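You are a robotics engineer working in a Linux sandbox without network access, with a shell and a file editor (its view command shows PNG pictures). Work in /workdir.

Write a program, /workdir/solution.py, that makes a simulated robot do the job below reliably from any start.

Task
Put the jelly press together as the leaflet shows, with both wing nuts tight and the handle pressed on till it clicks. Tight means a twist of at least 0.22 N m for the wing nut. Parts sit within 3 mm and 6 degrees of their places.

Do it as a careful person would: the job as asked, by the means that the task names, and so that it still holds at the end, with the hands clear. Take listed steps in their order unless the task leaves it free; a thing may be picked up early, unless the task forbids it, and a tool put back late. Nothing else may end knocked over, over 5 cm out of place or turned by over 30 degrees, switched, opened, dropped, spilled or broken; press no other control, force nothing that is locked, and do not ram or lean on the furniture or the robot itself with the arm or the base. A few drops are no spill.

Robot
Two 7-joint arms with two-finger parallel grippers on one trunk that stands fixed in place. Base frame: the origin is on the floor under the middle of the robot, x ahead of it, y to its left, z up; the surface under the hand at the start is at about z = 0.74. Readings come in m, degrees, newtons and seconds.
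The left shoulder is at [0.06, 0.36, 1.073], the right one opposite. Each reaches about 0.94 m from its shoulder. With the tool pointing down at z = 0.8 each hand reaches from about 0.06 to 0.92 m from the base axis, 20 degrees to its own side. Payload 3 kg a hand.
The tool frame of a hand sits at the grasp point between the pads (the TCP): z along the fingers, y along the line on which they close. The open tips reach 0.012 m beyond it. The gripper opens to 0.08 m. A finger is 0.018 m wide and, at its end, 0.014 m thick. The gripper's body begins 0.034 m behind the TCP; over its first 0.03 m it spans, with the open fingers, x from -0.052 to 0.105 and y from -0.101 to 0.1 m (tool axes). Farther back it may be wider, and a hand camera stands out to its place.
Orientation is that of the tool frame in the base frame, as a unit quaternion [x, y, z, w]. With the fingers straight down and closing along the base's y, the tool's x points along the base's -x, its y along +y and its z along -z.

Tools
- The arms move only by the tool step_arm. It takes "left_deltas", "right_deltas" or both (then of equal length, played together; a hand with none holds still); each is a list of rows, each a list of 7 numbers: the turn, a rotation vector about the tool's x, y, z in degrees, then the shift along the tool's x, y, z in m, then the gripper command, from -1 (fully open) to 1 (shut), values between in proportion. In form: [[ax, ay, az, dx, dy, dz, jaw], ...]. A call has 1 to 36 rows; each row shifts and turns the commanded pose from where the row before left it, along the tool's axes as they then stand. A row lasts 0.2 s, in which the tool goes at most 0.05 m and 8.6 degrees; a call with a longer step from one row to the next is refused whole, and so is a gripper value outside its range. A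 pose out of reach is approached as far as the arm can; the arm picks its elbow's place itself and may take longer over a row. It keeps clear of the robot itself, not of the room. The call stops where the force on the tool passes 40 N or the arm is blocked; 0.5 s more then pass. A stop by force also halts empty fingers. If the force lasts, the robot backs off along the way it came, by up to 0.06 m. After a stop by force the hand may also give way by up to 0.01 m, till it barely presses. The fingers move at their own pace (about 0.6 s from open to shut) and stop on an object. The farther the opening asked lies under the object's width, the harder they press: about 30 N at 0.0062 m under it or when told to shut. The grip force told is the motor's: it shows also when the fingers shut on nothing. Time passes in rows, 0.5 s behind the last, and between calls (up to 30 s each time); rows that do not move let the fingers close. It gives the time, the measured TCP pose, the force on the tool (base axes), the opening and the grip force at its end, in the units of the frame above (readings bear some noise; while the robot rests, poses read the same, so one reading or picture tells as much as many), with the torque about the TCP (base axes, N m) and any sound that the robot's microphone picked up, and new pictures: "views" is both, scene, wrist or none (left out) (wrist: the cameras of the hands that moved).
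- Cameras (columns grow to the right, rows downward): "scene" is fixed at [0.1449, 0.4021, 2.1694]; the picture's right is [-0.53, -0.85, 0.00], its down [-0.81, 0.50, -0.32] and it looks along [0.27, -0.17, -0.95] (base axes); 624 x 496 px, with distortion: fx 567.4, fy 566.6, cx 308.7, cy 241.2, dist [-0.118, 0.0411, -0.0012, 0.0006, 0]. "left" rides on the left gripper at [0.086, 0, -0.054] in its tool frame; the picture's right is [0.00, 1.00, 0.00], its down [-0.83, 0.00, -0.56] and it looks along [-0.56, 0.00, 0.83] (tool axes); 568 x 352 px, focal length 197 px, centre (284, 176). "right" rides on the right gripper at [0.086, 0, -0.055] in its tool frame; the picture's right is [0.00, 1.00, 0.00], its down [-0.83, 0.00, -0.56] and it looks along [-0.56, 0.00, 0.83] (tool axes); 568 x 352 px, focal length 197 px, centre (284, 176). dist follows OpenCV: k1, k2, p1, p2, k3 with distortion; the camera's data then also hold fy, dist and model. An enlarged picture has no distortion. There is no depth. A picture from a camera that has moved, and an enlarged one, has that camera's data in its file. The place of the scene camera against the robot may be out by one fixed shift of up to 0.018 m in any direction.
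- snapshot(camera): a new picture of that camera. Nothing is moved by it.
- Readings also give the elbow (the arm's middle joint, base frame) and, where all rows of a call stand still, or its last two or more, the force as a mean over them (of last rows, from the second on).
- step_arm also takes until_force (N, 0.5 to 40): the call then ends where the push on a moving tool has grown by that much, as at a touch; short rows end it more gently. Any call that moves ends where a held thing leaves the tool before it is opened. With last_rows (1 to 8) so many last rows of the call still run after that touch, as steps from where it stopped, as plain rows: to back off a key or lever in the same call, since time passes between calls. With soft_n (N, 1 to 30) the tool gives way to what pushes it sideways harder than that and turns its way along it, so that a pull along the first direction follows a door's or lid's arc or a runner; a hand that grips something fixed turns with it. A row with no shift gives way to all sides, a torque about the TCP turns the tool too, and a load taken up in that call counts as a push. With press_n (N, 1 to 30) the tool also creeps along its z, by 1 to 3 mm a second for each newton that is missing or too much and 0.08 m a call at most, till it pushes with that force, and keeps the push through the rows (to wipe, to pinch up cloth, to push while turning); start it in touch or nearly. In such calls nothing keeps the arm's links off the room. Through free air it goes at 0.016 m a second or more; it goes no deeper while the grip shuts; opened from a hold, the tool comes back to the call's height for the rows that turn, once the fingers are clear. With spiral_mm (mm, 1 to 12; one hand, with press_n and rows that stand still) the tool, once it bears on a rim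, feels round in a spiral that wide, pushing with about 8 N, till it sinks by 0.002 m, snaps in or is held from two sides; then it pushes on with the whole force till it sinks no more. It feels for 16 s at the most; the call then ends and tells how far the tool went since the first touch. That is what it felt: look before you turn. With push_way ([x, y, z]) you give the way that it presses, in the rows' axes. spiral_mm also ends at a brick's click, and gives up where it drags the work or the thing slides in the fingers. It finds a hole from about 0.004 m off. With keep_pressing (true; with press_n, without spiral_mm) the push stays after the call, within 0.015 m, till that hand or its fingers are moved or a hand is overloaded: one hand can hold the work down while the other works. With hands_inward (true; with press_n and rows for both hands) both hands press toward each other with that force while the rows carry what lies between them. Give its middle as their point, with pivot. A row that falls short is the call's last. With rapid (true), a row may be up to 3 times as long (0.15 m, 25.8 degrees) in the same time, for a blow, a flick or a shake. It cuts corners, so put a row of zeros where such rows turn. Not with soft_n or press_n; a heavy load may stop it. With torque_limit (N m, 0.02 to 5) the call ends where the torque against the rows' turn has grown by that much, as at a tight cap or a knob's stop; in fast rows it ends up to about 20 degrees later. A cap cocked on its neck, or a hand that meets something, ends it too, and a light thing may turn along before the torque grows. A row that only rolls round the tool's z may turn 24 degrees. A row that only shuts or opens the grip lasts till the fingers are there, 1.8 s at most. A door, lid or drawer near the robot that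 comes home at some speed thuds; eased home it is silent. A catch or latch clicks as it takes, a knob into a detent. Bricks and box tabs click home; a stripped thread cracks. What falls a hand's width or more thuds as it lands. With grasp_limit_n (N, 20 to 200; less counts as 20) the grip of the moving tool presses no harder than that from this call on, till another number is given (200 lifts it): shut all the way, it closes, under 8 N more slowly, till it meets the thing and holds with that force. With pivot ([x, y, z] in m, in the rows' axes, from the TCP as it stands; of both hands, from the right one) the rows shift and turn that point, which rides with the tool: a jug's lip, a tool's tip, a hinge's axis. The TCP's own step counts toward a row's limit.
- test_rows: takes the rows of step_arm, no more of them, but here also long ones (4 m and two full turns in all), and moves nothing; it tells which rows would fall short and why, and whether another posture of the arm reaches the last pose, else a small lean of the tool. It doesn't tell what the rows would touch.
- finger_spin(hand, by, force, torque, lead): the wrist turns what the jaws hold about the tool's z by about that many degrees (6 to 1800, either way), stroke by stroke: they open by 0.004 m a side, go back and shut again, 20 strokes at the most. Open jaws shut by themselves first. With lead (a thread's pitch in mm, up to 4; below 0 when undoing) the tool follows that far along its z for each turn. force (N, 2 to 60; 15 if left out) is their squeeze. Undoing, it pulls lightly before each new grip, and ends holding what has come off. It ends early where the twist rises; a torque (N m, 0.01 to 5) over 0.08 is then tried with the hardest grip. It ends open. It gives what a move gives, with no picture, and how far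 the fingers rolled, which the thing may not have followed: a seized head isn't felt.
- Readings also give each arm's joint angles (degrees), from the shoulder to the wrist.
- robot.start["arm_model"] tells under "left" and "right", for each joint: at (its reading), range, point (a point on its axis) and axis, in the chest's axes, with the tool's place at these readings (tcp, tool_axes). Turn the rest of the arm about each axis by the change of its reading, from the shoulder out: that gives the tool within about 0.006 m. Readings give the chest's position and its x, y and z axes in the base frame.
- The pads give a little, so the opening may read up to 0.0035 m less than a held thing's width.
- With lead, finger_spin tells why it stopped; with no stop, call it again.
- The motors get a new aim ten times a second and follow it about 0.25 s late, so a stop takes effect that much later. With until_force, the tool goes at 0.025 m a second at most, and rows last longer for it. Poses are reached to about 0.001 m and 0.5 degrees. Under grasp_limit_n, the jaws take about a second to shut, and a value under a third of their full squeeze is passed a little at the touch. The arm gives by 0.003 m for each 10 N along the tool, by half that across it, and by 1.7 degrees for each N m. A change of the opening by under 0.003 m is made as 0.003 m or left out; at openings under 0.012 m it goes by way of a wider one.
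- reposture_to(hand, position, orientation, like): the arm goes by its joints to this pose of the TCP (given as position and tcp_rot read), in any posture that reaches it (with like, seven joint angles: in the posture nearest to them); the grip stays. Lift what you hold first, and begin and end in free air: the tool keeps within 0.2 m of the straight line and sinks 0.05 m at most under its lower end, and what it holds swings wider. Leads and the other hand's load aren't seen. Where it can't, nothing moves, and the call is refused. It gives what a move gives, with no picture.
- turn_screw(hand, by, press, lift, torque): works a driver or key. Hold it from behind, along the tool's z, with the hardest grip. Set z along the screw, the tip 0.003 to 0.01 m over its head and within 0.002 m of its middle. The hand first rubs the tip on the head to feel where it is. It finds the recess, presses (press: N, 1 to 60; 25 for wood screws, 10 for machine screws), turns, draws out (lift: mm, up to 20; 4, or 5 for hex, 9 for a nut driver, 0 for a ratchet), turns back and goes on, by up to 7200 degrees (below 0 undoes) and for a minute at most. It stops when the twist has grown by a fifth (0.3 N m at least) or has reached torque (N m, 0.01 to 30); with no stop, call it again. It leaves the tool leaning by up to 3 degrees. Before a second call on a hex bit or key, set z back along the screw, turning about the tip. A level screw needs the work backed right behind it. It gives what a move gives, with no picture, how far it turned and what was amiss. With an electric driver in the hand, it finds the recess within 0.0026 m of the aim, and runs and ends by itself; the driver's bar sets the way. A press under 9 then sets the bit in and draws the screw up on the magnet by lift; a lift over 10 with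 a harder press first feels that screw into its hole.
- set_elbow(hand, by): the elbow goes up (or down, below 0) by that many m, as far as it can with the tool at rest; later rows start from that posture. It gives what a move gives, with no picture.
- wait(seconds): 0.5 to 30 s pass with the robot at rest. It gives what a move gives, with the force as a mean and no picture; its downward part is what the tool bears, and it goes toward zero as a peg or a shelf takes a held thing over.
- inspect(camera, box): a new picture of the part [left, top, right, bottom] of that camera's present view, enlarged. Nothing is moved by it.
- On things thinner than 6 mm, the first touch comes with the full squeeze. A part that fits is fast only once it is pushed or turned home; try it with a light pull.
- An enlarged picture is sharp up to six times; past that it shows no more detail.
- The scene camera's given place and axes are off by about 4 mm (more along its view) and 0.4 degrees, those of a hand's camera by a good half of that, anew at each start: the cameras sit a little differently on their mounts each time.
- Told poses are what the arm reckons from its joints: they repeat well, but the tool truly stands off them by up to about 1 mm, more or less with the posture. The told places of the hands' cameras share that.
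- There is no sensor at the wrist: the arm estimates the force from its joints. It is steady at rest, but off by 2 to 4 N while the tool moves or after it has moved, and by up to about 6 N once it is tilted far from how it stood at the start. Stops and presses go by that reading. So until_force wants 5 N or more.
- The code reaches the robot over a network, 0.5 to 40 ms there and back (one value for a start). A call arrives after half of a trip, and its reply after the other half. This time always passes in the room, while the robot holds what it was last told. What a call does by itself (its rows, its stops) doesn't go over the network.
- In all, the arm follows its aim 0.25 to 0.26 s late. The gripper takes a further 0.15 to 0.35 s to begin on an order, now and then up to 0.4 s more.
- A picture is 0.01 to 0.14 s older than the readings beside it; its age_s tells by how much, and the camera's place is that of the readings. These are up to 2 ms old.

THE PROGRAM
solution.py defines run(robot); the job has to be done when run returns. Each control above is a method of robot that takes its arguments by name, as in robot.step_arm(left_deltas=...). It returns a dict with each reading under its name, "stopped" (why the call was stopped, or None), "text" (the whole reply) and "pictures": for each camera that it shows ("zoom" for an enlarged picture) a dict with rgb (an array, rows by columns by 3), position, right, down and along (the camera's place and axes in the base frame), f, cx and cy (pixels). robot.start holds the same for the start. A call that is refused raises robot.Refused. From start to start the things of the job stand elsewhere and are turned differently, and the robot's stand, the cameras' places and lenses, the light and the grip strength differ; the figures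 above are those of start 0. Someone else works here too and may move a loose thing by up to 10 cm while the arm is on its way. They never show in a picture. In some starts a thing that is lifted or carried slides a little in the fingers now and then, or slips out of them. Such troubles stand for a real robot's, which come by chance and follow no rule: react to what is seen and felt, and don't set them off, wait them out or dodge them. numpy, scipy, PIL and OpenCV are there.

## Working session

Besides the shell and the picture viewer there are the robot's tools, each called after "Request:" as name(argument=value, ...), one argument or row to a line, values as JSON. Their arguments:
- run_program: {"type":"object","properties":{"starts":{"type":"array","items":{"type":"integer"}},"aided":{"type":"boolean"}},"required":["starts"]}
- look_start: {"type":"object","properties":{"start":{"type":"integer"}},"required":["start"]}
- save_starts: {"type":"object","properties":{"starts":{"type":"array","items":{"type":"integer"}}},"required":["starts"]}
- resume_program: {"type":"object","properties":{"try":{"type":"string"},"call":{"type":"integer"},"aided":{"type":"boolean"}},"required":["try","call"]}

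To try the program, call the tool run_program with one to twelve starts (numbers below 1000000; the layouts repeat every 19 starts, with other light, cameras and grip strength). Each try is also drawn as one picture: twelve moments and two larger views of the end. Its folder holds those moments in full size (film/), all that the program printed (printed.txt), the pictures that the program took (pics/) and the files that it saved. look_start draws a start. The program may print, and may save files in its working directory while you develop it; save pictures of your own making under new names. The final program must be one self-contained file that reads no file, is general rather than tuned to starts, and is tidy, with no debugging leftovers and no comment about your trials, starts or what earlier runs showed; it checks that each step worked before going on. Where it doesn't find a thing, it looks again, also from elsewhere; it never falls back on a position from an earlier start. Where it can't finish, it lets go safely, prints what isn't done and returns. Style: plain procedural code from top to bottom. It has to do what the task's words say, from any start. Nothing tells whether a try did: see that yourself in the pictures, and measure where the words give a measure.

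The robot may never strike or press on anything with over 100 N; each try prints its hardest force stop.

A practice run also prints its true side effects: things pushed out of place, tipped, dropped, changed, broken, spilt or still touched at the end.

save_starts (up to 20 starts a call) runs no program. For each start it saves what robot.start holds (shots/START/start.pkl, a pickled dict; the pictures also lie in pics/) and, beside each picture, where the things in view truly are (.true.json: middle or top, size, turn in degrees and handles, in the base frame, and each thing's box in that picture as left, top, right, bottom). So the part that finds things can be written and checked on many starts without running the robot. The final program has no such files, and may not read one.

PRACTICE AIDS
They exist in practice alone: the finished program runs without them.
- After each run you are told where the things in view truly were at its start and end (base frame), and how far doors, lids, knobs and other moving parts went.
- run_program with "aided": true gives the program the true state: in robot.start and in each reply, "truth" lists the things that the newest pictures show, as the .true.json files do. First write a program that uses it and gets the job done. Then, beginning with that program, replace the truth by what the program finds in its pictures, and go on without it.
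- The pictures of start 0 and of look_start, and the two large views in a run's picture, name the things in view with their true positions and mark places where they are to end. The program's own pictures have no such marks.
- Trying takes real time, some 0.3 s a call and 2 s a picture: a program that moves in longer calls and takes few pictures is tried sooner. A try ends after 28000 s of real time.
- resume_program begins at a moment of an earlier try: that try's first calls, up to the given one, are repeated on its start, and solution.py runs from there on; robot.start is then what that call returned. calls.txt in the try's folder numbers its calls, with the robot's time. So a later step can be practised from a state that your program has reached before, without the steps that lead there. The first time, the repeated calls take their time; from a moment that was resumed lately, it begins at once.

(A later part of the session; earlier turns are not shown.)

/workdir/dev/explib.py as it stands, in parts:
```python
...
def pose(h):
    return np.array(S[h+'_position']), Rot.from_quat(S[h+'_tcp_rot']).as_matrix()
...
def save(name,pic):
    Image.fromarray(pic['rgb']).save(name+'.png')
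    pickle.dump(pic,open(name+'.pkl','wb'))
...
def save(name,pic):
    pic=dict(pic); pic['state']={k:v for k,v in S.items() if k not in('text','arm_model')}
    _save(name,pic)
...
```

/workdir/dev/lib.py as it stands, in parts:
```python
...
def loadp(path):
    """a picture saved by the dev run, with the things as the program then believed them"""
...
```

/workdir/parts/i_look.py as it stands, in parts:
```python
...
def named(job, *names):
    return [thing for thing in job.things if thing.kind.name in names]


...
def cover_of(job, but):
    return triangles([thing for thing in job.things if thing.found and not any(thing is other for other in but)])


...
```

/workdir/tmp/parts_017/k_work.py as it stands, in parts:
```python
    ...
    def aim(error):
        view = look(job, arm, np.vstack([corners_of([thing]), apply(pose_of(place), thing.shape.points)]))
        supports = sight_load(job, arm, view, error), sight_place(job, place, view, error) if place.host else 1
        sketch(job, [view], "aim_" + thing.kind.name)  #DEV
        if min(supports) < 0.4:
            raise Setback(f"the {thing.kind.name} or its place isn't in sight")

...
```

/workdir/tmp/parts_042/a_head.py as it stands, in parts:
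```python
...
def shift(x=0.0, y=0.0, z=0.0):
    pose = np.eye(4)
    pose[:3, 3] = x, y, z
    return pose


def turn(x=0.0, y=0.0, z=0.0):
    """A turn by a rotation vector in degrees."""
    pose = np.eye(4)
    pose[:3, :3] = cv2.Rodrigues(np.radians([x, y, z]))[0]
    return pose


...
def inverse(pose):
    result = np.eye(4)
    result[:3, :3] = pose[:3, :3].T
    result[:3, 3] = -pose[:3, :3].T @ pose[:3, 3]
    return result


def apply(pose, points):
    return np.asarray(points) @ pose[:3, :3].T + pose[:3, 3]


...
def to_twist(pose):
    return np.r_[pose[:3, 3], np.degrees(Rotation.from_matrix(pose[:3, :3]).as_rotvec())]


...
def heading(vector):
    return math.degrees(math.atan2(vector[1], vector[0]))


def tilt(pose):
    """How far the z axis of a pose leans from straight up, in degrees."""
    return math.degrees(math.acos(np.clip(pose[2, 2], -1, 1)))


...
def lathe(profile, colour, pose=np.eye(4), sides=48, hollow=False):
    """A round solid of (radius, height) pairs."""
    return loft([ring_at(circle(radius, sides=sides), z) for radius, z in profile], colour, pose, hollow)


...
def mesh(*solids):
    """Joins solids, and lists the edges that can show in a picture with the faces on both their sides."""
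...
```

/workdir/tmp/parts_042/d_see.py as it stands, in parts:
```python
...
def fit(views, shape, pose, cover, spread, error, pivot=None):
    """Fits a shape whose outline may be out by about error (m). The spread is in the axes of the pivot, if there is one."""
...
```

```bash
cd /workdir; sed -n 1,82p parts/b_shapes.py; cat parts/d_see.py | sed -n 60,137p; ls runs/041_start211/*ram* runs/042_start214/*ram*
```

```text
def base_shape():
    """Origin under the platform's middle, x along the posts, the cup's seat toward -y."""
    solids = [slab([(25, 95, 0), (25, -95, 0), (38, 0, -118), (72, 0, 0)], [(0, 0), (0, 9), (1, 10)], "green"),
              lathe([(31.8, 10), (31.8, 16), (29.5, 16), (27.5, 14), (27.5, 10)], "green", shift(y=-0.118), hollow=True),
              lathe([(40, 10), (40, 56)], "green", sides=24),
              lathe([(83, 56), (83, 62.5), (81.5, 64)], "green", sides=72)]
    for side in (-1, 1):
        post = shift(side * 0.095)
        solids += [lathe([(14, 10), (14, 20), (10, 24)], "green", post, 24),
                   lathe([(8, 24), (8, 198)], "steel", post, 24),
                   lathe([(3.9, 198), (3.9, 223), (2.9, 224)], "steel", post, 24)]
        solids += [lathe([(3, 64), (3, 72), (0.8, 75)], "steel", shift(side * x, y), 12)
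                   for x, y in ((0.0171, -0.077), (0.0559, 0.0559))]
    return mesh(*solids)


def cup_shape():
    return mesh(lathe([(27, 0), (27, 42), (23.7, 42), (23.7, 3)], "cream", hollow=True), lathe([(26, 0.5), (26, 3)], "cream"),
                lathe([(27, 42), (27, 46), (23.7, 46), (23.7, 42)], "blue", hollow=True))


def pan_shape():
    """The spout points to -y."""
    solids = [lathe([(75, 0), (75, 24), (72, 24), (72, 4)], "grey", sides=72, hollow=True),
              lathe([(73, 0.5), (73, 4)], "grey", sides=24),
              lathe([(61, 4), (61, 15), (60, 16), (53, 13.7)], "grey", sides=72),
              block([(11.7, 14.5, 0), (11.7, 14.5, 4)], "grey", shift(y=-0.0875))]
    solids += [block([(1.5, 14.5, 0), (1.5, 14.5, 22)], "grey", shift(x, -0.0875)) for x in (-0.0117, 0.0117)]
    solids += [block([(5.9, 9.9, 16), (4.3, 8.3, 14.4)], "grey", turn(z=angle) @ shift(0.047), hollow=True)
               for angle in range(0, 360, 45)]
    return mesh(*solids)


def stave_shape():
    """Origin on top of the tenon, x through the thickness."""
    return mesh(block([(3, 7, -11), (4, 8, -10), (4, 8, 0)], "wood"),
                block([(6.8, 14.5, 0), (6.8, 14.5, 64)], "wood"),
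                block([(4, 14.5, 64), (4, 14.5, 81.2), (1.2, 11.7, 84)], "wood"))


def hoop_shape():
    profile = [(54.6, 0), (54.6, 16), (52.6, 16), (51.6, 15), (51.6, 1), (52.6, 0)]
    return mesh(lathe([(flat / math.cos(math.pi / 8), z) for flat, z in profile], "black", sides=8, hollow=True))


def ram_shape():
    return mesh(lathe([(39, 0), (39, 11), (38, 12)], "brown"), lathe([(12, 12), (12, 92)], "brown", sides=32),
                lathe([(12, 92), (12, 95), (11, 96)], "steel", sides=32))


def beam_shape():
    """Origin on the underside, x along the beam."""
    def outline(inset):
        angles = np.radians(np.linspace(-87.6, 87.6, 13))
        half = np.vstack([np.c_[95 + (13 - inset) * np.cos(angles), (13 - inset) * np.sin(angles)], [0, 17 - inset]])
        return np.vstack([half, -half])
    return mesh(loft([ring_at(outline(0), 0), ring_at(outline(0), 15), ring_at(outline(1), 16)], "green"),
                *[lathe([(4.3, -0.05), (4.3, 16.05)], "green", shift(x), 24) for x in (-0.095, 0.095)],
                lathe([(14, 16), (14, 25.5), (13, 26.5)], "brass", sides=32),
                lathe([(6.35, -18), (6.35, 50.5), (7.5, 50.6), (7.5, 51.5)], "steel", sides=32),
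                block([(4.5, 4.5, 51.5), (4.5, 4.5, 63.8), (3.3, 3.3, 65)], "steel"))


def nut_shape():
    """The wings lie along x."""
    wing = np.array([(6.8, 1.8), (15.1, 3.8), (20.7, 10.4), (20.8, 19.2), (17.9, 21.6), (11.9, 21.2), (6.9, 12.4)])
    return mesh(lathe([(9, 0), (9, 12.2), (8.3, 12.9), (4.35, 12.9), (4.35, 0)], "brass", sides=32, hollow=True),
                *[loft([ring_at(wing, -2.6), ring_at(wing, 2.6)], "brass", turn(z=angle) @ turn(x=90)) for angle in (0, 180)])


def handle_shape():
    """The bar lies along x."""
    return mesh(lathe([(14, 0), (14, 25), (11, 28)], "red", sides=32),
                lathe([(4.9, -58), (6.4, -56.5), (6.4, 56.5), (4.9, 58)], "red", shift(z=0.02) @ turn(y=90), 24))


def board(x, y, corner, height):
    return slab([(corner, a * (x - corner), b * (y - corner)) for a in (-1, 1) for b in (-1, 1)], [(0, 0), (0, height)], "wood")


    points, normals = points_along(view, corners[shape.edges[(one != other) | (one & shape.sharp)]], spacing)
    free = ~hidden(view, points, np.vstack([corners[shape.faces[facing]], view.hand, cover]))
    return points[free], normals[free]


def edges_across(view, pixels, normals, reach):
    """Offsets and strengths of the picture's edges along the normals."""
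    offsets = np.arange(-reach - 1, reach + 1.01, 0.5)
    line = pixels[:, None] + offsets[:, None] * normals[:, None]
    profile = np.mean([cv2.remap(view.smooth, (line + aside * normals[:, None, ::-1] * [-1, 1]).astype(np.float32), None,
                                 cv2.INTER_LINEAR, borderMode=cv2.BORDER_REPLICATE) for aside in (-1.5, 0, 1.5)], 0)
    slope = np.linalg.norm(profile[:, 2:] - profile[:, :-2], axis=2)
    before, here, after = slope[:, :-2], slope[:, 1:-1], slope[:, 2:]
    peak = (here > before) & (here >= after)
    offsets = offsets[2:-2] + 0.25 * (before - after) / np.minimum(before - 2 * here + after, -1e-6)
    return np.where(peak, offsets, 0), np.where(peak, np.clip((here - 2) / 15, 0, 1), 0)


def align(views, outline, pose, spread, blurs):
    """Moves a pose till the points that outline(view, pose) gives lie on edges of the pictures.

    spread: six columns of shifts and turns in the base axes by which it may be out.
    blurs: the reach in pixels, round by round. Gives the pose and the share of the points that found an edge."""
    first, moved, support = pose, np.zeros(6), 0.0
    for blur in blurs:
        rates, offsets, strengths = [], [], []
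        for view in views:
            points, normals = outline(view, pose)
            if len(points) < 8:
                continue
            pixels, depths = project(view, points)
            slant = -np.sum(normals * (pixels - view.centre), 1)
            gradient = np.c_[normals * view.focus, slant] / depths[:, None] @ view.camera[:3, :3].T
            rates.append(np.c_[gradient, np.radians(np.cross(points - pose[:3, 3], gradient))] @ spread)
            found = edges_across(view, pixels, normals, max(3, 3 * blur))
            offsets.append(found[0])
            strengths.append(found[1])
        if not rates:
            return first, 0.0
        rates, offsets, strengths, step = np.vstack(rates), np.vstack(offsets), np.vstack(strengths), np.zeros(6)
        for _ in range(8):
            votes = strengths * np.exp(-0.5 * ((offsets - (rates @ step)[:, None]) / blur) ** 2)
            total = votes.sum(1)
            weighted = rates.T * total / (total + 0.15) / (6 * blur ** 2)
            step = np.linalg.solve(weighted @ rates + np.eye(6), weighted @ ((votes * offsets).sum(1) / (total + 1e-9)) - moved)
        moved += step
        support = np.mean(total > 0.15)
        twist = spread @ moved
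        pose = shift(*(first[:3, 3] + twist[:3])) @ turn(*twist[3:]) @ frame((0, 0, 0), first[:3, :3])
    return pose, support


def fit(views, shape, pose, cover, spread, error, pivot=None):
    """Fits a shape whose outline may be out by about error (m). The spread is in the axes of the pivot, if there is one."""
    pivot = shift(*pose[:3, 3]) if pivot is None else pivot
    rigid = inverse(pivot) @ pose
    scale = max(view.focus / np.linalg.norm(pose[:3, 3] - view.eye) for view in views)
    blurs = np.geomspace(np.clip(error * scale, 2, 24), 1, 7)
    pivot, support = align(views, lambda view, at: edge_points(view, shape, at @ rigid, cover), pivot,
                           np.kron(np.eye(2), pivot[:3, :3]) * spread, [*blurs, 1])
    return pivot @ rigid, support


def camera_mount(view, tool):
    """How a hand's camera sits off its told place, from where it sees the open pads."""
    lines = apply(tool, pad_lines())
    points, normals = points_along(view, lines, 3)
    middles = apply(tool, np.sign(apply(inverse(tool), points)[:, 1:2]) * [0, 0.044, 0] + [0.002, 0, -0.001])
    outward = 3 * normals * np.sign(np.sum((project(view, points)[0] - project(view, middles)[0]) * normals, 1))[:, None]
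    offsets = np.mgrid[-7:7.1:0.5, -7:7.1:0.5, -6:6.1:1.5].reshape(3, -1).T * MM
    pixels = project(view, points + (offsets @ view.camera[:3, :3].T)[:, None])[0]
    shade = np.log(view.smooth.mean(2) + 10)
    outside, inside = (cv2.remap(shade, np.float32(pixels + way * outward), None, cv2.INTER_LINEAR) for way in (1, -1))
    rough = view.camera @ shift(*offsets[np.argmax((outside - inside).mean(1))])
    seen = apply(inverse(view.camera), lines)
    pose, support = align([view], lambda _, at: points_along(view, apply(at, seen), 2), rough,
                          np.diag([0.002] * 3 + [0.02] * 3), [2, 1.5, 1, 1])
    return inverse(pose) @ view.camera, support
runs/041_start211/s0273_look_ram.jpg
runs/041_start211/s0276_between_ram.jpg
runs/041_start211/s0282_aim_ram.jpg
runs/041_start211/s0285_aim_ram.jpg
runs/041_start211/s0290_seated_ram.jpg
runs/042_start214/s0313_look_ram.jpg
runs/042_start214/s0316_between_ram.jpg
runs/042_start214/s0321_aim_ram.jpg
runs/042_start214/s0324_aim_ram.jpg
runs/042_start214/s0329_seated_ram.jpg
```

```bash
cd /workdir; python - <<'E'
from PIL import Image
fs=['runs/041_start211/s0276_between_ram.jpg','runs/041_start211/s0285_aim_ram.jpg','runs/041_start211/s0290_seated_ram.jpg','runs/041_start211/s0273_look_ram.jpg']
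S=Image.new('RGB',(852*2,528*2))
for k,f in enumerate(fs): S.paste(Image.open(f),(k%2*852,k//2*528))
S.save('tmp/s.png')
E
```

```text
(no output)
```

View /workdir/tmp/s.png

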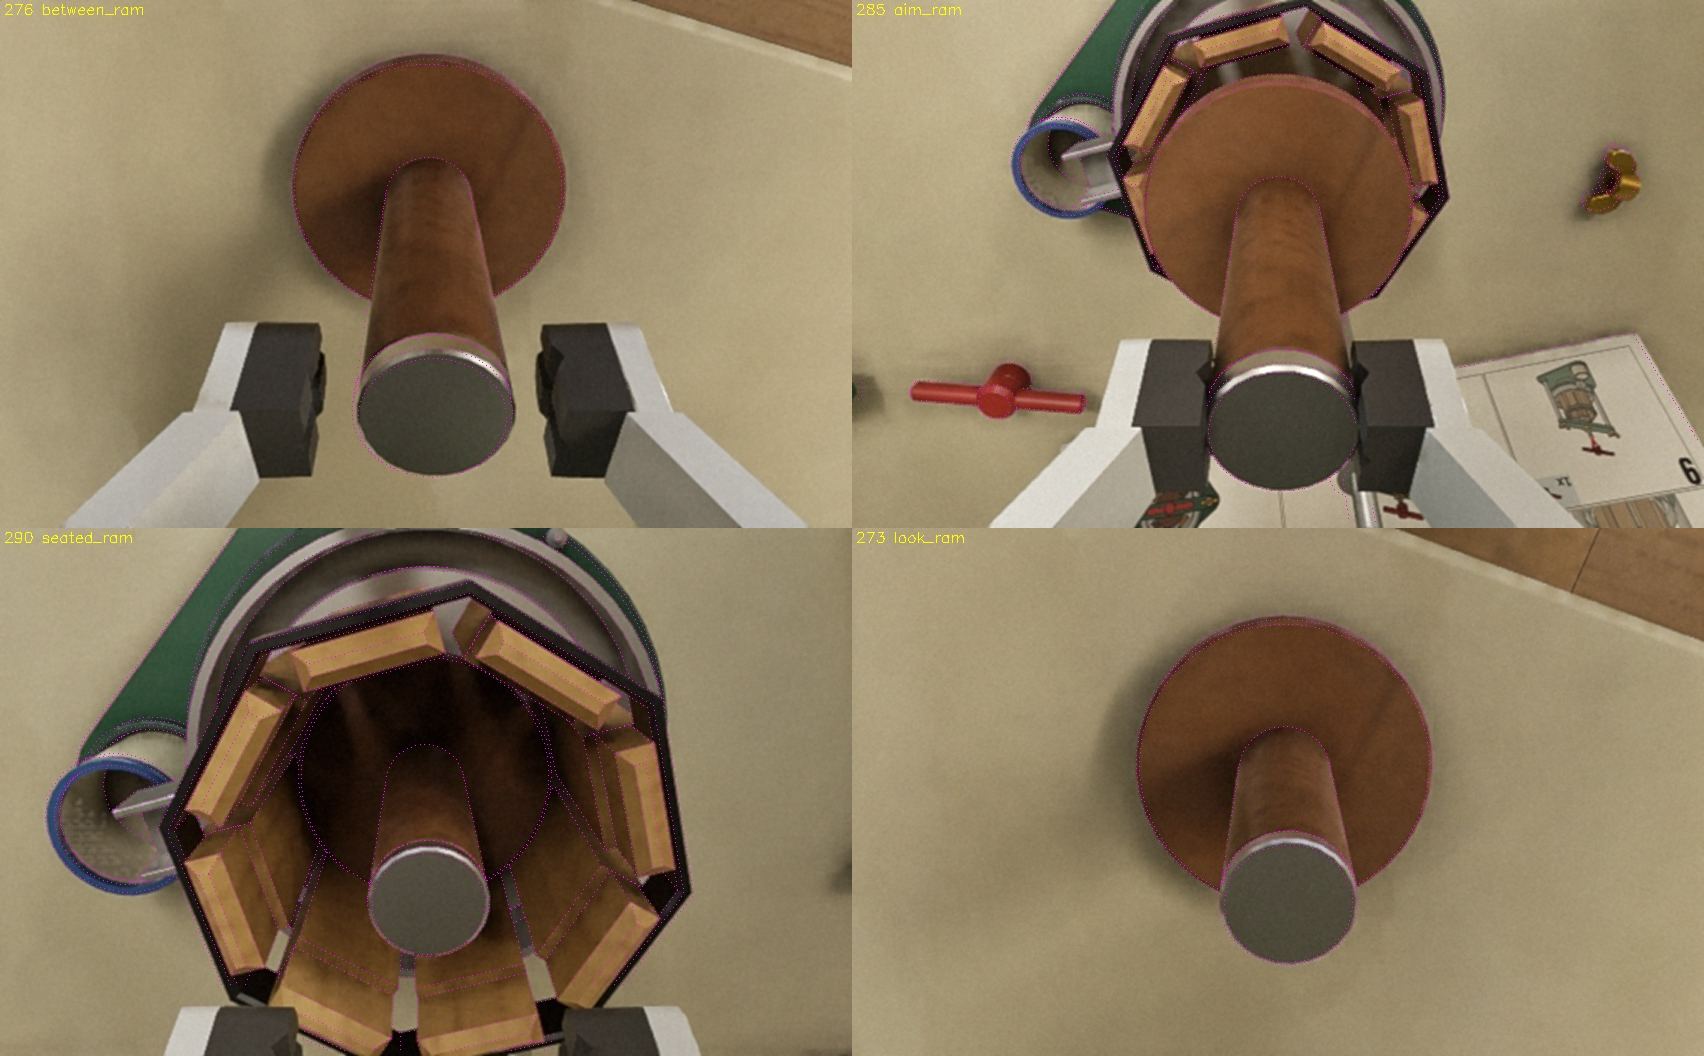

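```bash
cd /workdir/dev; cat > t53.py <<'E'
from lib import *
def parts_of(R=39,H=12,r=12,top=96,cap=92,ch=1):
    return dict(disc=mesh(lathe([(R,0),(R,H-1),(R-1,H)],'brown')),
                stem=mesh(lathe([(r,H),(r,cap)],'brown',sides=32),lathe([(r,cap),(r,top-ch),(r-ch,top)],'steel',sides=32)),
                all=mesh(lathe([(R,0),(R,H-1),(R-1,H)],'brown'),lathe([(r,H),(r,cap)],'brown',sides=32),lathe([(r,cap),(r,top-ch),(r-ch,top)],'steel',sides=32)))
data=[]
for r in sorted(glob.glob('/workdir/runs/04[12]_start*')):
    fs=sorted(glob.glob(r+'/s*_between_ram.jpg'))
    if len(fs)!=1: continue
    ls=sorted(glob.glob(r+'/s*_look_ram.jpg'))[-1]
    vs=[]
    for f in (ls,fs[0]):
        v,job=loadp(r+'/p'+os.path.basename(f)[1:5]+'.pkl'); vs.append(v)
    ram,=named(job,'ram'); P=ram.pose.copy(); P=shift(P[0,3],P[1,3],0.74)
    data.append((vs,P))
print(len(data))
def test(**k):
    S=parts_of(**k); out={}
    for vs,P in data:
        P0=fit(vs,S['all'],P,np.zeros((0,3,3)),[0.003,0.003,1e-5,0.01,0.01,0.01],0.001)[0]
        for n,s in S.items():
            cov=np.zeros((0,3,3)) if n!='disc' else apply(P0,S['stem'].points)[S['stem'].faces]
            for j,w in enumerate(([vs[0]],[vs[1]],vs)):
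                p,su=fit(w,s,P0,cov,[0.01,0.01,0.01,0.01,0.01,0.01],0.001)
                out.setdefault((n,j),[]).append([(p[2,3]-0.74)*1e3,su])
    print(k,' '.join(f"{n}{j}:{np.median(np.array(v)[:,0]):.2f}±{np.std(np.array(v)[:,0]):.1f}/{np.mean(np.array(v)[:,1]):.2f}" for (n,j),v in out.items()),flush=True)
test()
test(r=12.2)
test(r=12.2,R=39.2)
E
time python t53.py
```

```text
21
{} disc0:1.13±0.4/0.87 disc1:0.92±0.4/0.87 disc2:0.91±0.4/0.86 stem0:0.79±0.4/0.89 stem1:-0.09±0.5/0.87 stem2:-0.57±0.5/0.87 all0:-0.51±0.6/0.81 all1:-0.81±0.8/0.81 all2:-0.80±0.5/0.80
{'r': 12.2} disc0:1.14±0.3/0.87 disc1:0.92±0.4/0.87 disc2:0.91±0.4/0.86 stem0:-1.49±0.4/0.92 stem1:-1.14±0.4/0.91 stem2:-0.84±0.4/0.88 all0:-1.20±0.4/0.82 all1:-1.04±0.4/0.83 all2:-0.90±0.4/0.82
{'r': 12.2, 'R': 39.2} disc0:0.02±0.3/0.87 disc1:0.22±0.4/0.87 disc2:0.14±0.4/0.87 stem0:-1.49±0.4/0.92 stem1:-1.14±0.4/0.91 stem2:-0.84±0.4/0.88 all0:-1.64±0.4/0.85 all1:-1.24±0.4/0.85 all2:-1.09±0.4/0.84
real	0m22.743s
user	0m38.205s
sys	0m0.510s
```

```bash
cd /workdir/dev; cat > t54.py <<'E'
exec(open('t53.py').read().split('def test')[0])
seat=[];aim=[]
for r in sorted(glob.glob('/workdir/runs/04[12]_start*')):
    f=sorted(glob.glob(r+'/s*_seated_ram.jpg'))[-1]; v,job=loadp(r+'/p'+os.path.basename(f)[1:5]+'.pkl'); seat.append((v,job))
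    f=sorted(glob.glob(r+'/s*_aim_ram.jpg'))[-1]; v,job=loadp(r+'/p'+os.path.basename(f)[1:5]+'.pkl'); aim.append((v,job))
def d(a,b):
    t=to_twist(inverse(a)@b); return np.r_[t[:3]*1e3,t[3:]]
base=None
def test(**k):
    global base
    S=parts_of(**k)['all']; E=np.zeros((0,3,3)); o=[];o2=[];o3=[]
    for vs,P in data:
        P0=fit(vs,S,P,E,[0.003,0.003,1e-5,0.01,0.01,0.01],0.001)[0]; v=vs[1]
        P0=shift(*P0[:3,3])@turn(z=heading(v.tool[:,0]))
        p,su=fit([v],S,P0,E,[0.003,0.0007,0.002,2,5,1.5],0.002,v.tool); o.append([*d(P0,p)[:5],su])
    for v,job in seat:
        ram,=named(job,'ram'); P0=shift(*ram.pose[:2,3],0.82)@turn(z=heading(v.tool[:,0]))
        p,su=fit([v],S,P0,cover_of(job,[ram]),[0.002,0.002,0.003,3,3,5],0.0008); o2.append([*d(P0,p)[:5],su])
    for v,job in aim:
        ram,=named(job,'ram'); P0=ram.pose@turn(z=heading(v.tool[:,0])-heading(ram.pose[:,0]))
        p,su=fit([v],S,P0,cover_of(job,[ram]),[0.003,0.0007,0.002,2,5,1.5],0.002,v.tool); o3.append([*d(P0,p)[:5],su,tilt(v.tool)])
    o3=np.array(o3); st=o3[:,-1]>175
    print(k,'\n  table',np.median(o,0).round(2),np.std(o,0).round(2),'\n  seat',np.median(o2,0).round(2),'\n  aim straight',np.median(o3[st],0).round(2),'\n  aim lean',np.median(o3[~st],0).round(2),flush=True)
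test()
test(R=39.2,r=12.13,top=95.3,cap=91.3)
test(R=39.2,r=12.13,top=95.3,cap=92)
test(R=39.2,r=12.15,top=95.5,cap=92,ch=0.6)
E
time python t54.py
```

```text
21
{} 
  table [-0.61  0.    0.07  0.01  0.94  0.88] [0.23 0.09 0.48 0.15 0.14 0.02] 
  seat [0.3  0.16 1.12 0.09 0.61 0.78] 
  aim straight [ 1.2000e-01 -1.2000e-01  7.0000e-02 -5.0000e-02  1.0000e-02  8.9000e-01
  1.7949e+02] 
  aim lean [-1.6000e-01 -1.5000e-01  5.0000e-02  2.0000e-02  4.0000e-02  8.9000e-01
  1.6474e+02]
{'R': 39.2, 'r': 12.13, 'top': 95.3, 'cap': 91.3} 
  table [-0.49  0.01  0.05  0.01  0.44  0.9 ] [0.23 0.1  0.4  0.15 0.13 0.02] 
  seat [-0.03  0.16  0.51  0.09  0.31  0.77] 
  aim straight [ 1.1000e-01 -1.2000e-01  1.3000e-01 -4.0000e-02 -5.7000e-01  9.0000e-01
  1.7949e+02] 
  aim lean [-2.7000e-01 -1.9000e-01 -1.9000e-01 -1.0000e-02 -3.7000e-01  8.9000e-01
  1.6474e+02]
{'R': 39.2, 'r': 12.13, 'top': 95.3, 'cap': 92} 
  table [-0.39  0.01  0.19  0.01  0.8   0.87] [0.21 0.11 0.44 0.15 0.15 0.02] 
  seat [0.15 0.14 0.65 0.09 0.34 0.76] 
  aim straight [ 4.0000e-02 -1.4000e-01  2.6000e-01 -4.0000e-02 -9.0000e-02  8.7000e-01
  1.7949e+02] 
  aim lean [-2.2000e-01 -2.2000e-01  1.2000e-01 -1.0000e-02 -5.0000e-02  8.7000e-01
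  1.6474e+02]
{'R': 39.2, 'r': 12.15, 'top': 95.5, 'cap': 92, 'ch': 0.6} 
  table [-0.76  0.01 -0.43 -0.    0.55  0.9 ] [0.32 0.11 0.35 0.15 0.15 0.02] 
  seat [-0.49  0.16 -0.64  0.08  0.2   0.78] 
  aim straight [-9.0000e-02 -1.1000e-01 -2.3000e-01 -4.0000e-02 -3.4000e-01  9.1000e-01
  1.7949e+02] 
  aim lean [-4.6000e-01 -1.4000e-01 -8.4000e-01  5.0000e-02 -3.8000e-01  8.9000e-01
  1.6474e+02]
real	0m36.032s
user	0m56.777s
sys	0m1.625s
```

```bash
cd /workdir; ls; ls parts; wc -l parts/*.py solution.py; grep -n "def ram_shape" -A 14 parts/b_shapes.py; grep -n "reached" parts/g_room.py
```

```text
build.py
dev
parts
pics
runs
shots
solution.py
start0
tmp
a_head.py
b_shapes.py
c_arm.py
d_see.py
e_find.py
e_findfallen.py
f_kinds.py
g_room.py
h_move.py
i_look.py
j_plan.py
k_work.py
l_steps.py
   145 parts/a_head.py
   112 parts/b_shapes.py
    65 parts/c_arm.py
   137 parts/d_see.py
   178 parts/e_find.py
    88 parts/e_findfallen.py
   146 parts/f_kinds.py
   101 parts/g_room.py
   122 parts/h_move.py
   215 parts/i_look.py
   186 parts/j_plan.py
   325 parts/k_work.py
   128 parts/l_steps.py
  1999 solution.py
  3947 total
48:def ram_shape():
49-    return mesh(lathe([(39, 0), (39, 11), (38, 12)], "brown"), lathe([(12, 12), (12, 92)], "brown", sides=32),
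50-                lathe([(12, 92), (12, 95), (11, 96)], "steel", sides=32))
51-
52-
53-def beam_shape():
54-    """Origin on the underside, x along the beam."""
55-    def outline(inset):
56-        angles = np.radians(np.linspace(-87.6, 87.6, 13))
57-        half = np.vstack([np.c_[95 + (13 - inset) * np.cos(angles), (13 - inset) * np.sin(angles)], [0, 17 - inset]])
58-        return np.vstack([half, -half])
59-    return mesh(loft([ring_at(outline(0), 0), ring_at(outline(0), 15), ring_at(outline(1), 16)], "green"),
60-                *[lathe([(4.3, -0.05), (4.3, 16.05)], "green", shift(x), 24) for x in (-0.095, 0.095)],
61-                lathe([(14, 16), (14, 25.5), (13, 26.5)], "brass", sides=32),
62-                lathe([(6.35, -18), (6.35, 50.5), (7.5, 50.6), (7.5, 51.5)], "steel", sides=32),
86:        angles, reached = solve(arm, np.array([raised(pose, points, level) for level in levels]), [seed] * len(levels))
87:        ends.append(angles[reached] if reached.any() else np.array([seed]))
```

```bash
cd /workdir; cat parts/j_plan.py
```

```text
# ---------------------------------------------------------------- choosing arms and grasps

CARRY_COST = 6


def make_place(host, seat, guides=(), kind=None):
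    """Where a thing is to go: a seat in a host's frame and the things that guide it in, or a pose on the table."""
    depth, drop, rise = kind.fit if kind else (0.0, 0.0005, 0.03)
    slack = 0.008 if kind and kind.name == "handle" else 0.003
    return SimpleNamespace(host=host, seat=seat, guides=guides, depth=depth, drop=drop, rise=rise, slack=slack)


def pose_of(place):
    return place.seat if place.host is None else place.host.pose @ place.seat


def grasp_costs(job, maps, kind, grasps, poses):
    """What it costs each arm to hold a thing with each grasp at rows of poses, and which pose of a row is cheapest.

    Both by row, arm and grasp."""
    tools = np.array([poses @ grasp.pose for grasp in grasps])
    costs = np.full((len(job.arms), *tools.shape[:3]), np.inf)
    own = np.full(tools.shape[:3], np.inf)
    slants = np.degrees(np.arccos(np.clip(np.sum(poses[..., :3, 2] * poses[:, :1, :3, 2], -1), -1, 1)))
    for k, grasp in enumerate(grasps):
        usable = (tools[k, ..., 2, 2] < 0.1) & (np.abs(tools[k, ..., 2, 1]) < 0.46)
        fingers, body = carried(tools[k][usable], finger_points(grasp.opening)), carried(tools[k][usable], BODY)
        free = (headroom(maps[2], fingers) > -0.0005) & (headroom(maps[4], body) > 0.003)
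        tight = 2.0 * (headroom(maps[6], fingers) < 0.0005) + 1.5 * (headroom(maps[20], body) < 0.005)
        own[k][usable] = np.where(free, tight, np.inf)
        level = 1 + tools[k, ..., 2, 2]
        own[k] += grasp.cost + grasp.lying * (poses[..., 2, 2] < 0.7) + slants / 10 + 2 * level + 3 * level ** 3
    low = tools[np.isfinite(own)]
    high = low.copy()
    high[:, 2, 3] = np.where(low[:, 2, 3] > 0.81, np.maximum(low[:, 2, 3] + kind.fit[2] + 0.025, 1.02), 0.92)
    for k, arm in enumerate(job.arms if len(low) else ()):
        angles, reached = solve(arm, low)
        lifted, cleared = solve(arm, high, angles)
        spare = np.minimum(np.minimum(angles, lifted) - arm.limits[:, 0], arm.limits[:, 1] - np.maximum(angles, lifted))
        strain = np.maximum(0, 20 - spare[:, 1:].min(1)) / 10 + np.linalg.norm(low[:, :2, 3] - arm.shoulder[:2] - [0.45, 0], axis=1)
        strain += np.abs(angles[:, 6]) / 400 + np.abs(angles[:, 2]) / 20
        for failure in [goal for culprit, goal in job.failures if culprit is arm]:
            strain += 3 * np.exp(-np.sum(((low - failure)[:, :2] * [1.5, 1.5, 1.5, 15]) ** 2, (1, 2)))
        costs[k][np.isfinite(own)] = np.where(reached & cleared & (arm_room(maps, arm, angles) > 0), strain, np.inf)
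    costs = (costs + own).transpose(2, 0, 1, 3)
    return costs.min(3), costs.argmin(3)


def hold_on(points):
    """The width of what lies between the pads, of points in the tool frame, and what a hold on that costs."""
    between = points[(np.abs(points[:, 0]) < 0.009) & (points[:, 2] < 0.012)]
    padded = between[np.abs(between[:, 2] - 0.001) < 0.007]
    if len(padded) < 20 or np.ptp(padded[:, 1]) < max(0.002, np.ptp(between[:, 1]) - 0.001):
        return 0.0, np.inf
    one, other = (padded[np.abs(padded[:, 1] - end) < 0.0007] for end in (padded[:, 1].min(), padded[:, 1].max()))
    askew = np.linalg.norm((one[:, None] - other)[..., ::2], axis=2).min()
    return np.ptp(padded[:, 1]), 10 * askew / np.ptp(padded[:, 1])


def rough_grasps(job, maps, kind, pose):
    """The best few grasps of a thing as it now lies, also askew and off centre, for where the room allows none of its own."""
    heights, points, grasps = height_maps(job)[2], apply(pose, skin(kind.shape, 0.0012)), []
    spots = np.unique(carried(pose @ kind.twins, np.array([grasp.point for grasp in kind.grasps])).reshape(-1, 3).round(3), axis=0)
    ahead = heading(pose[:, np.argmin(np.abs(pose[2, :3]))])
    for spot in spots[::1 + len(spots) // 9]:
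        near = points[np.linalg.norm(points - spot, axis=1) < 0.05]
        droop = 2000 * kind.shape.areas.sum() * np.linalg.norm((points.mean(0) - spot)[:2])
        for yaw, roll, lean in itertools.product(range(0, 360, 15), (0, -10, 10), range(-50, 51, 10)):
            tool = shift(*spot) @ turn(z=ahead + yaw) @ turn(x=roll) @ DOWN @ turn(y=lean)
            seen = apply(inverse(tool), near)
            across = np.append(seen[(np.abs(seen[:, 0]) < 0.012) & (seen[:, 2] < 0.012), 1], 0)
            tool, width = tool @ shift(y=(across.min() + across.max()) / 2), np.ptp(across)
            for aside in (0, 0.034 - width / 2, width / 2 - 0.034) if width < 0.066 else ():
                gape, start = width + 0.012 + 2 * abs(aside), tool @ shift(y=aside)
                lift = shift(z=max(0, 0.002 - headroom(heights, apply(start, finger_points(gape)))))
                if headroom(maps[4], apply(lift @ start, BODY)) > 0.003:
                    held, cost = hold_on(apply(inverse(lift @ tool), near))
                    cost += 5 + (lean / 40) ** 2 + abs(roll) / 10 + abs(aside) * 80
                    if cost < 15:
                        grasps.append(make_grasp(inverse(pose) @ lift @ start, apply(inverse(pose), tool[:3, 3]), held, gape,
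                                                 cost + droop, final=False, give=0.75 * held))
    costs = grasp_costs(job, maps, kind, grasps, pose[None, None])[0].min((0, 1)) if grasps else []
    return [grasps[k] for k in np.argsort(costs)[:30] if costs[k] < np.inf]


def free_spots(job, maps, kind):
    """Bare spots of the table where a thing can be put down, to the left, ahead and to the right."""
    bare = np.zeros(maps[2].shape, np.uint8)
    cv2.fillConvexPoly(bare, ((job.outline - MAP_CORNER) / CELL).astype(np.int32), 1)
    room = cv2.distanceTransform(bare & (maps[2] < TABLE + 0.001), cv2.DIST_L2, 3) * CELL
    room -= np.linalg.norm(kind.shape.points[:, :2], axis=1).max()
    y, x = np.indices(room.shape) * CELL + MAP_CORNER[::-1, None, None]
    spots = []
    for side in (0.33, 0, -0.33):
        best = np.argmax(np.minimum(room, 0.1) - 0.25 * np.hypot(x - 0.5, y - side) - (room < 0.02))
        spots.append((x.flat[best], y.flat[best]))
    return spots


def relay_places(job, maps, thing):
    """Places where a thing can wait to be taken with another grasp or by the other arm."""
    kind = thing.kind
    if kind.name == "stave":
        rack, = named(job, "rack")
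        empty = [seat for seat in RACK_SEATS if not any(other.seat is seat and other.host is rack for other in job.things)]
        places = [make_place(rack, seat, ("rack",), kind) for seat in empty]
    else:
        places = []
    for rest, yaws in (kind.rests + kind.upsets)[:2] + thing.rests:
        places += [make_place(None, shift(x, y, TABLE) @ turn(z=yaw) @ rest)
                   for x, y in free_spots(job, maps, kind) for yaw in yaws[::3]]
    return places


def landings(kind, pose):
    """The poses in which a thing may be let go on the table. A nut or the handle rights itself from a slant."""
    slants = {"nut": (0, 15, -15, 25, -25), "handle": (0, 18, -18, 36, -36)}.get(kind.name, (0,))
    poses = np.array([pose @ twin @ turn(x=slant) for slant in slants for twin in kind.twins])
    poses[[tilt(other) > max(tilt(pose), 20) + 19 for other in poses]] = pose
    poses[:, 2, 3] += apply(pose, kind.shape.points)[:, 2].min() - carried(poses, kind.shape.points)[..., 2].min(1)
    return poses


def as_it_is(thing):
    """The rests of a thing that keeps its present slant."""
    return [(raised(frame((0, 0, 0), thing.pose[:3, :3]), thing.shape.points, 0), range(0, 360, 10))]


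def plan(job, thing, place):
    """The first carry on the cheapest way of a thing to its place, with up to two halts. With no place, to any halt."""
    kind, maps = thing.kind, height_maps(job, thing)
    holder = next((arm for arm in job.arms if arm.load is thing), None)
    pose, grasps = raised(thing.pose, kind.shape.points, TABLE), kind.grasps
    ends = np.array([pose @ kind.twins, (shift(z=place.drop) @ pose_of(place) if place else pose) @ kind.twins])
    if holder:
        grasps = grasps + [SimpleNamespace(**{**vars(holder.grasp), "pose": inverse(holder.grip)})]
    elif not thing.host and grasp_costs(job, maps, kind, grasps, ends[:1])[0].min() > 8:
        grasps = grasps + rough_grasps(job, maps, kind, pose)
        thing.rests = as_it_is(thing)
    (source, target), (source_twin, target_twin) = grasp_costs(job, maps, kind, grasps, ends)
    target[:, [not (place and grasp.final) for grasp in grasps]] = np.inf
    if holder:
        source[:] = np.inf
        source[[arm is holder for arm in job.arms], -1] = 0
    places, totals, poses, choices = [place], (source + target)[None], ends[1:], target_twin[None]
    if totals.min() > CARRY_COST + 3:
        halts = relay_places(job, maps, thing)
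        arrivals = np.array([landings(kind, pose_of(halt)) for halt in halts])
        arrive, arrive_twin = grasp_costs(job, maps, kind, grasps, arrivals)
        leave = grasp_costs(job, maps, kind, grasps, arrivals[:, :len(kind.twins)])[0]
        onward = (leave + target).min((1, 2)) + CARRY_COST
        onward = np.minimum(onward, ((leave[:, None] + arrive).min((2, 3)) + onward + CARRY_COST).min(1))
        places, poses, choices = places + halts, [*poses, *arrivals], np.vstack([choices, arrive_twin])
        totals = np.vstack([totals, source + arrive + (onward[:, None, None] if place else 0)])
    where, who, how = np.unravel_index(np.argmin(totals), totals.shape)
    if totals.min() == np.inf:
        return SimpleNamespace(cost=np.inf)
    return SimpleNamespace(cost=totals.min(), thing=thing, arm=job.arms[who], grasp=grasps[how], place=places[where],
                           start=ends[0][source_twin[who, how]] @ grasps[how].pose,
                           twin=inverse(shift(z=places[where].drop) @ pose_of(places[where])) @ poses[where][choices[where, who, how]])


def make_room(job, thing, place, carry):
    """The carry given, or one that takes another part out of the way if that is worth it."""
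    for other in job.things:
        if other is thing or other.host or not other.found or not other.kind.grasps or apart(other.pose, thing.pose)[0] > 0.25:
            continue
        pose, other.pose = other.pose, None
        eased = plan(job, thing, place).cost
        other.pose = pose
        if eased + CARRY_COST < carry.cost:
            aside = plan(job, other, None)
            aside.cost += eased + CARRY_COST
            carry = min(carry, aside, key=lambda carry: carry.cost)
    return carry


def way_down(job, thing):
    """A carry of a held thing to any halt, at its present slant if no other is in reach."""
    carry = plan(job, thing, None)
    if carry.cost == np.inf:
        thing.rests = as_it_is(thing)
        carry = plan(job, thing, None)
    return carry
```

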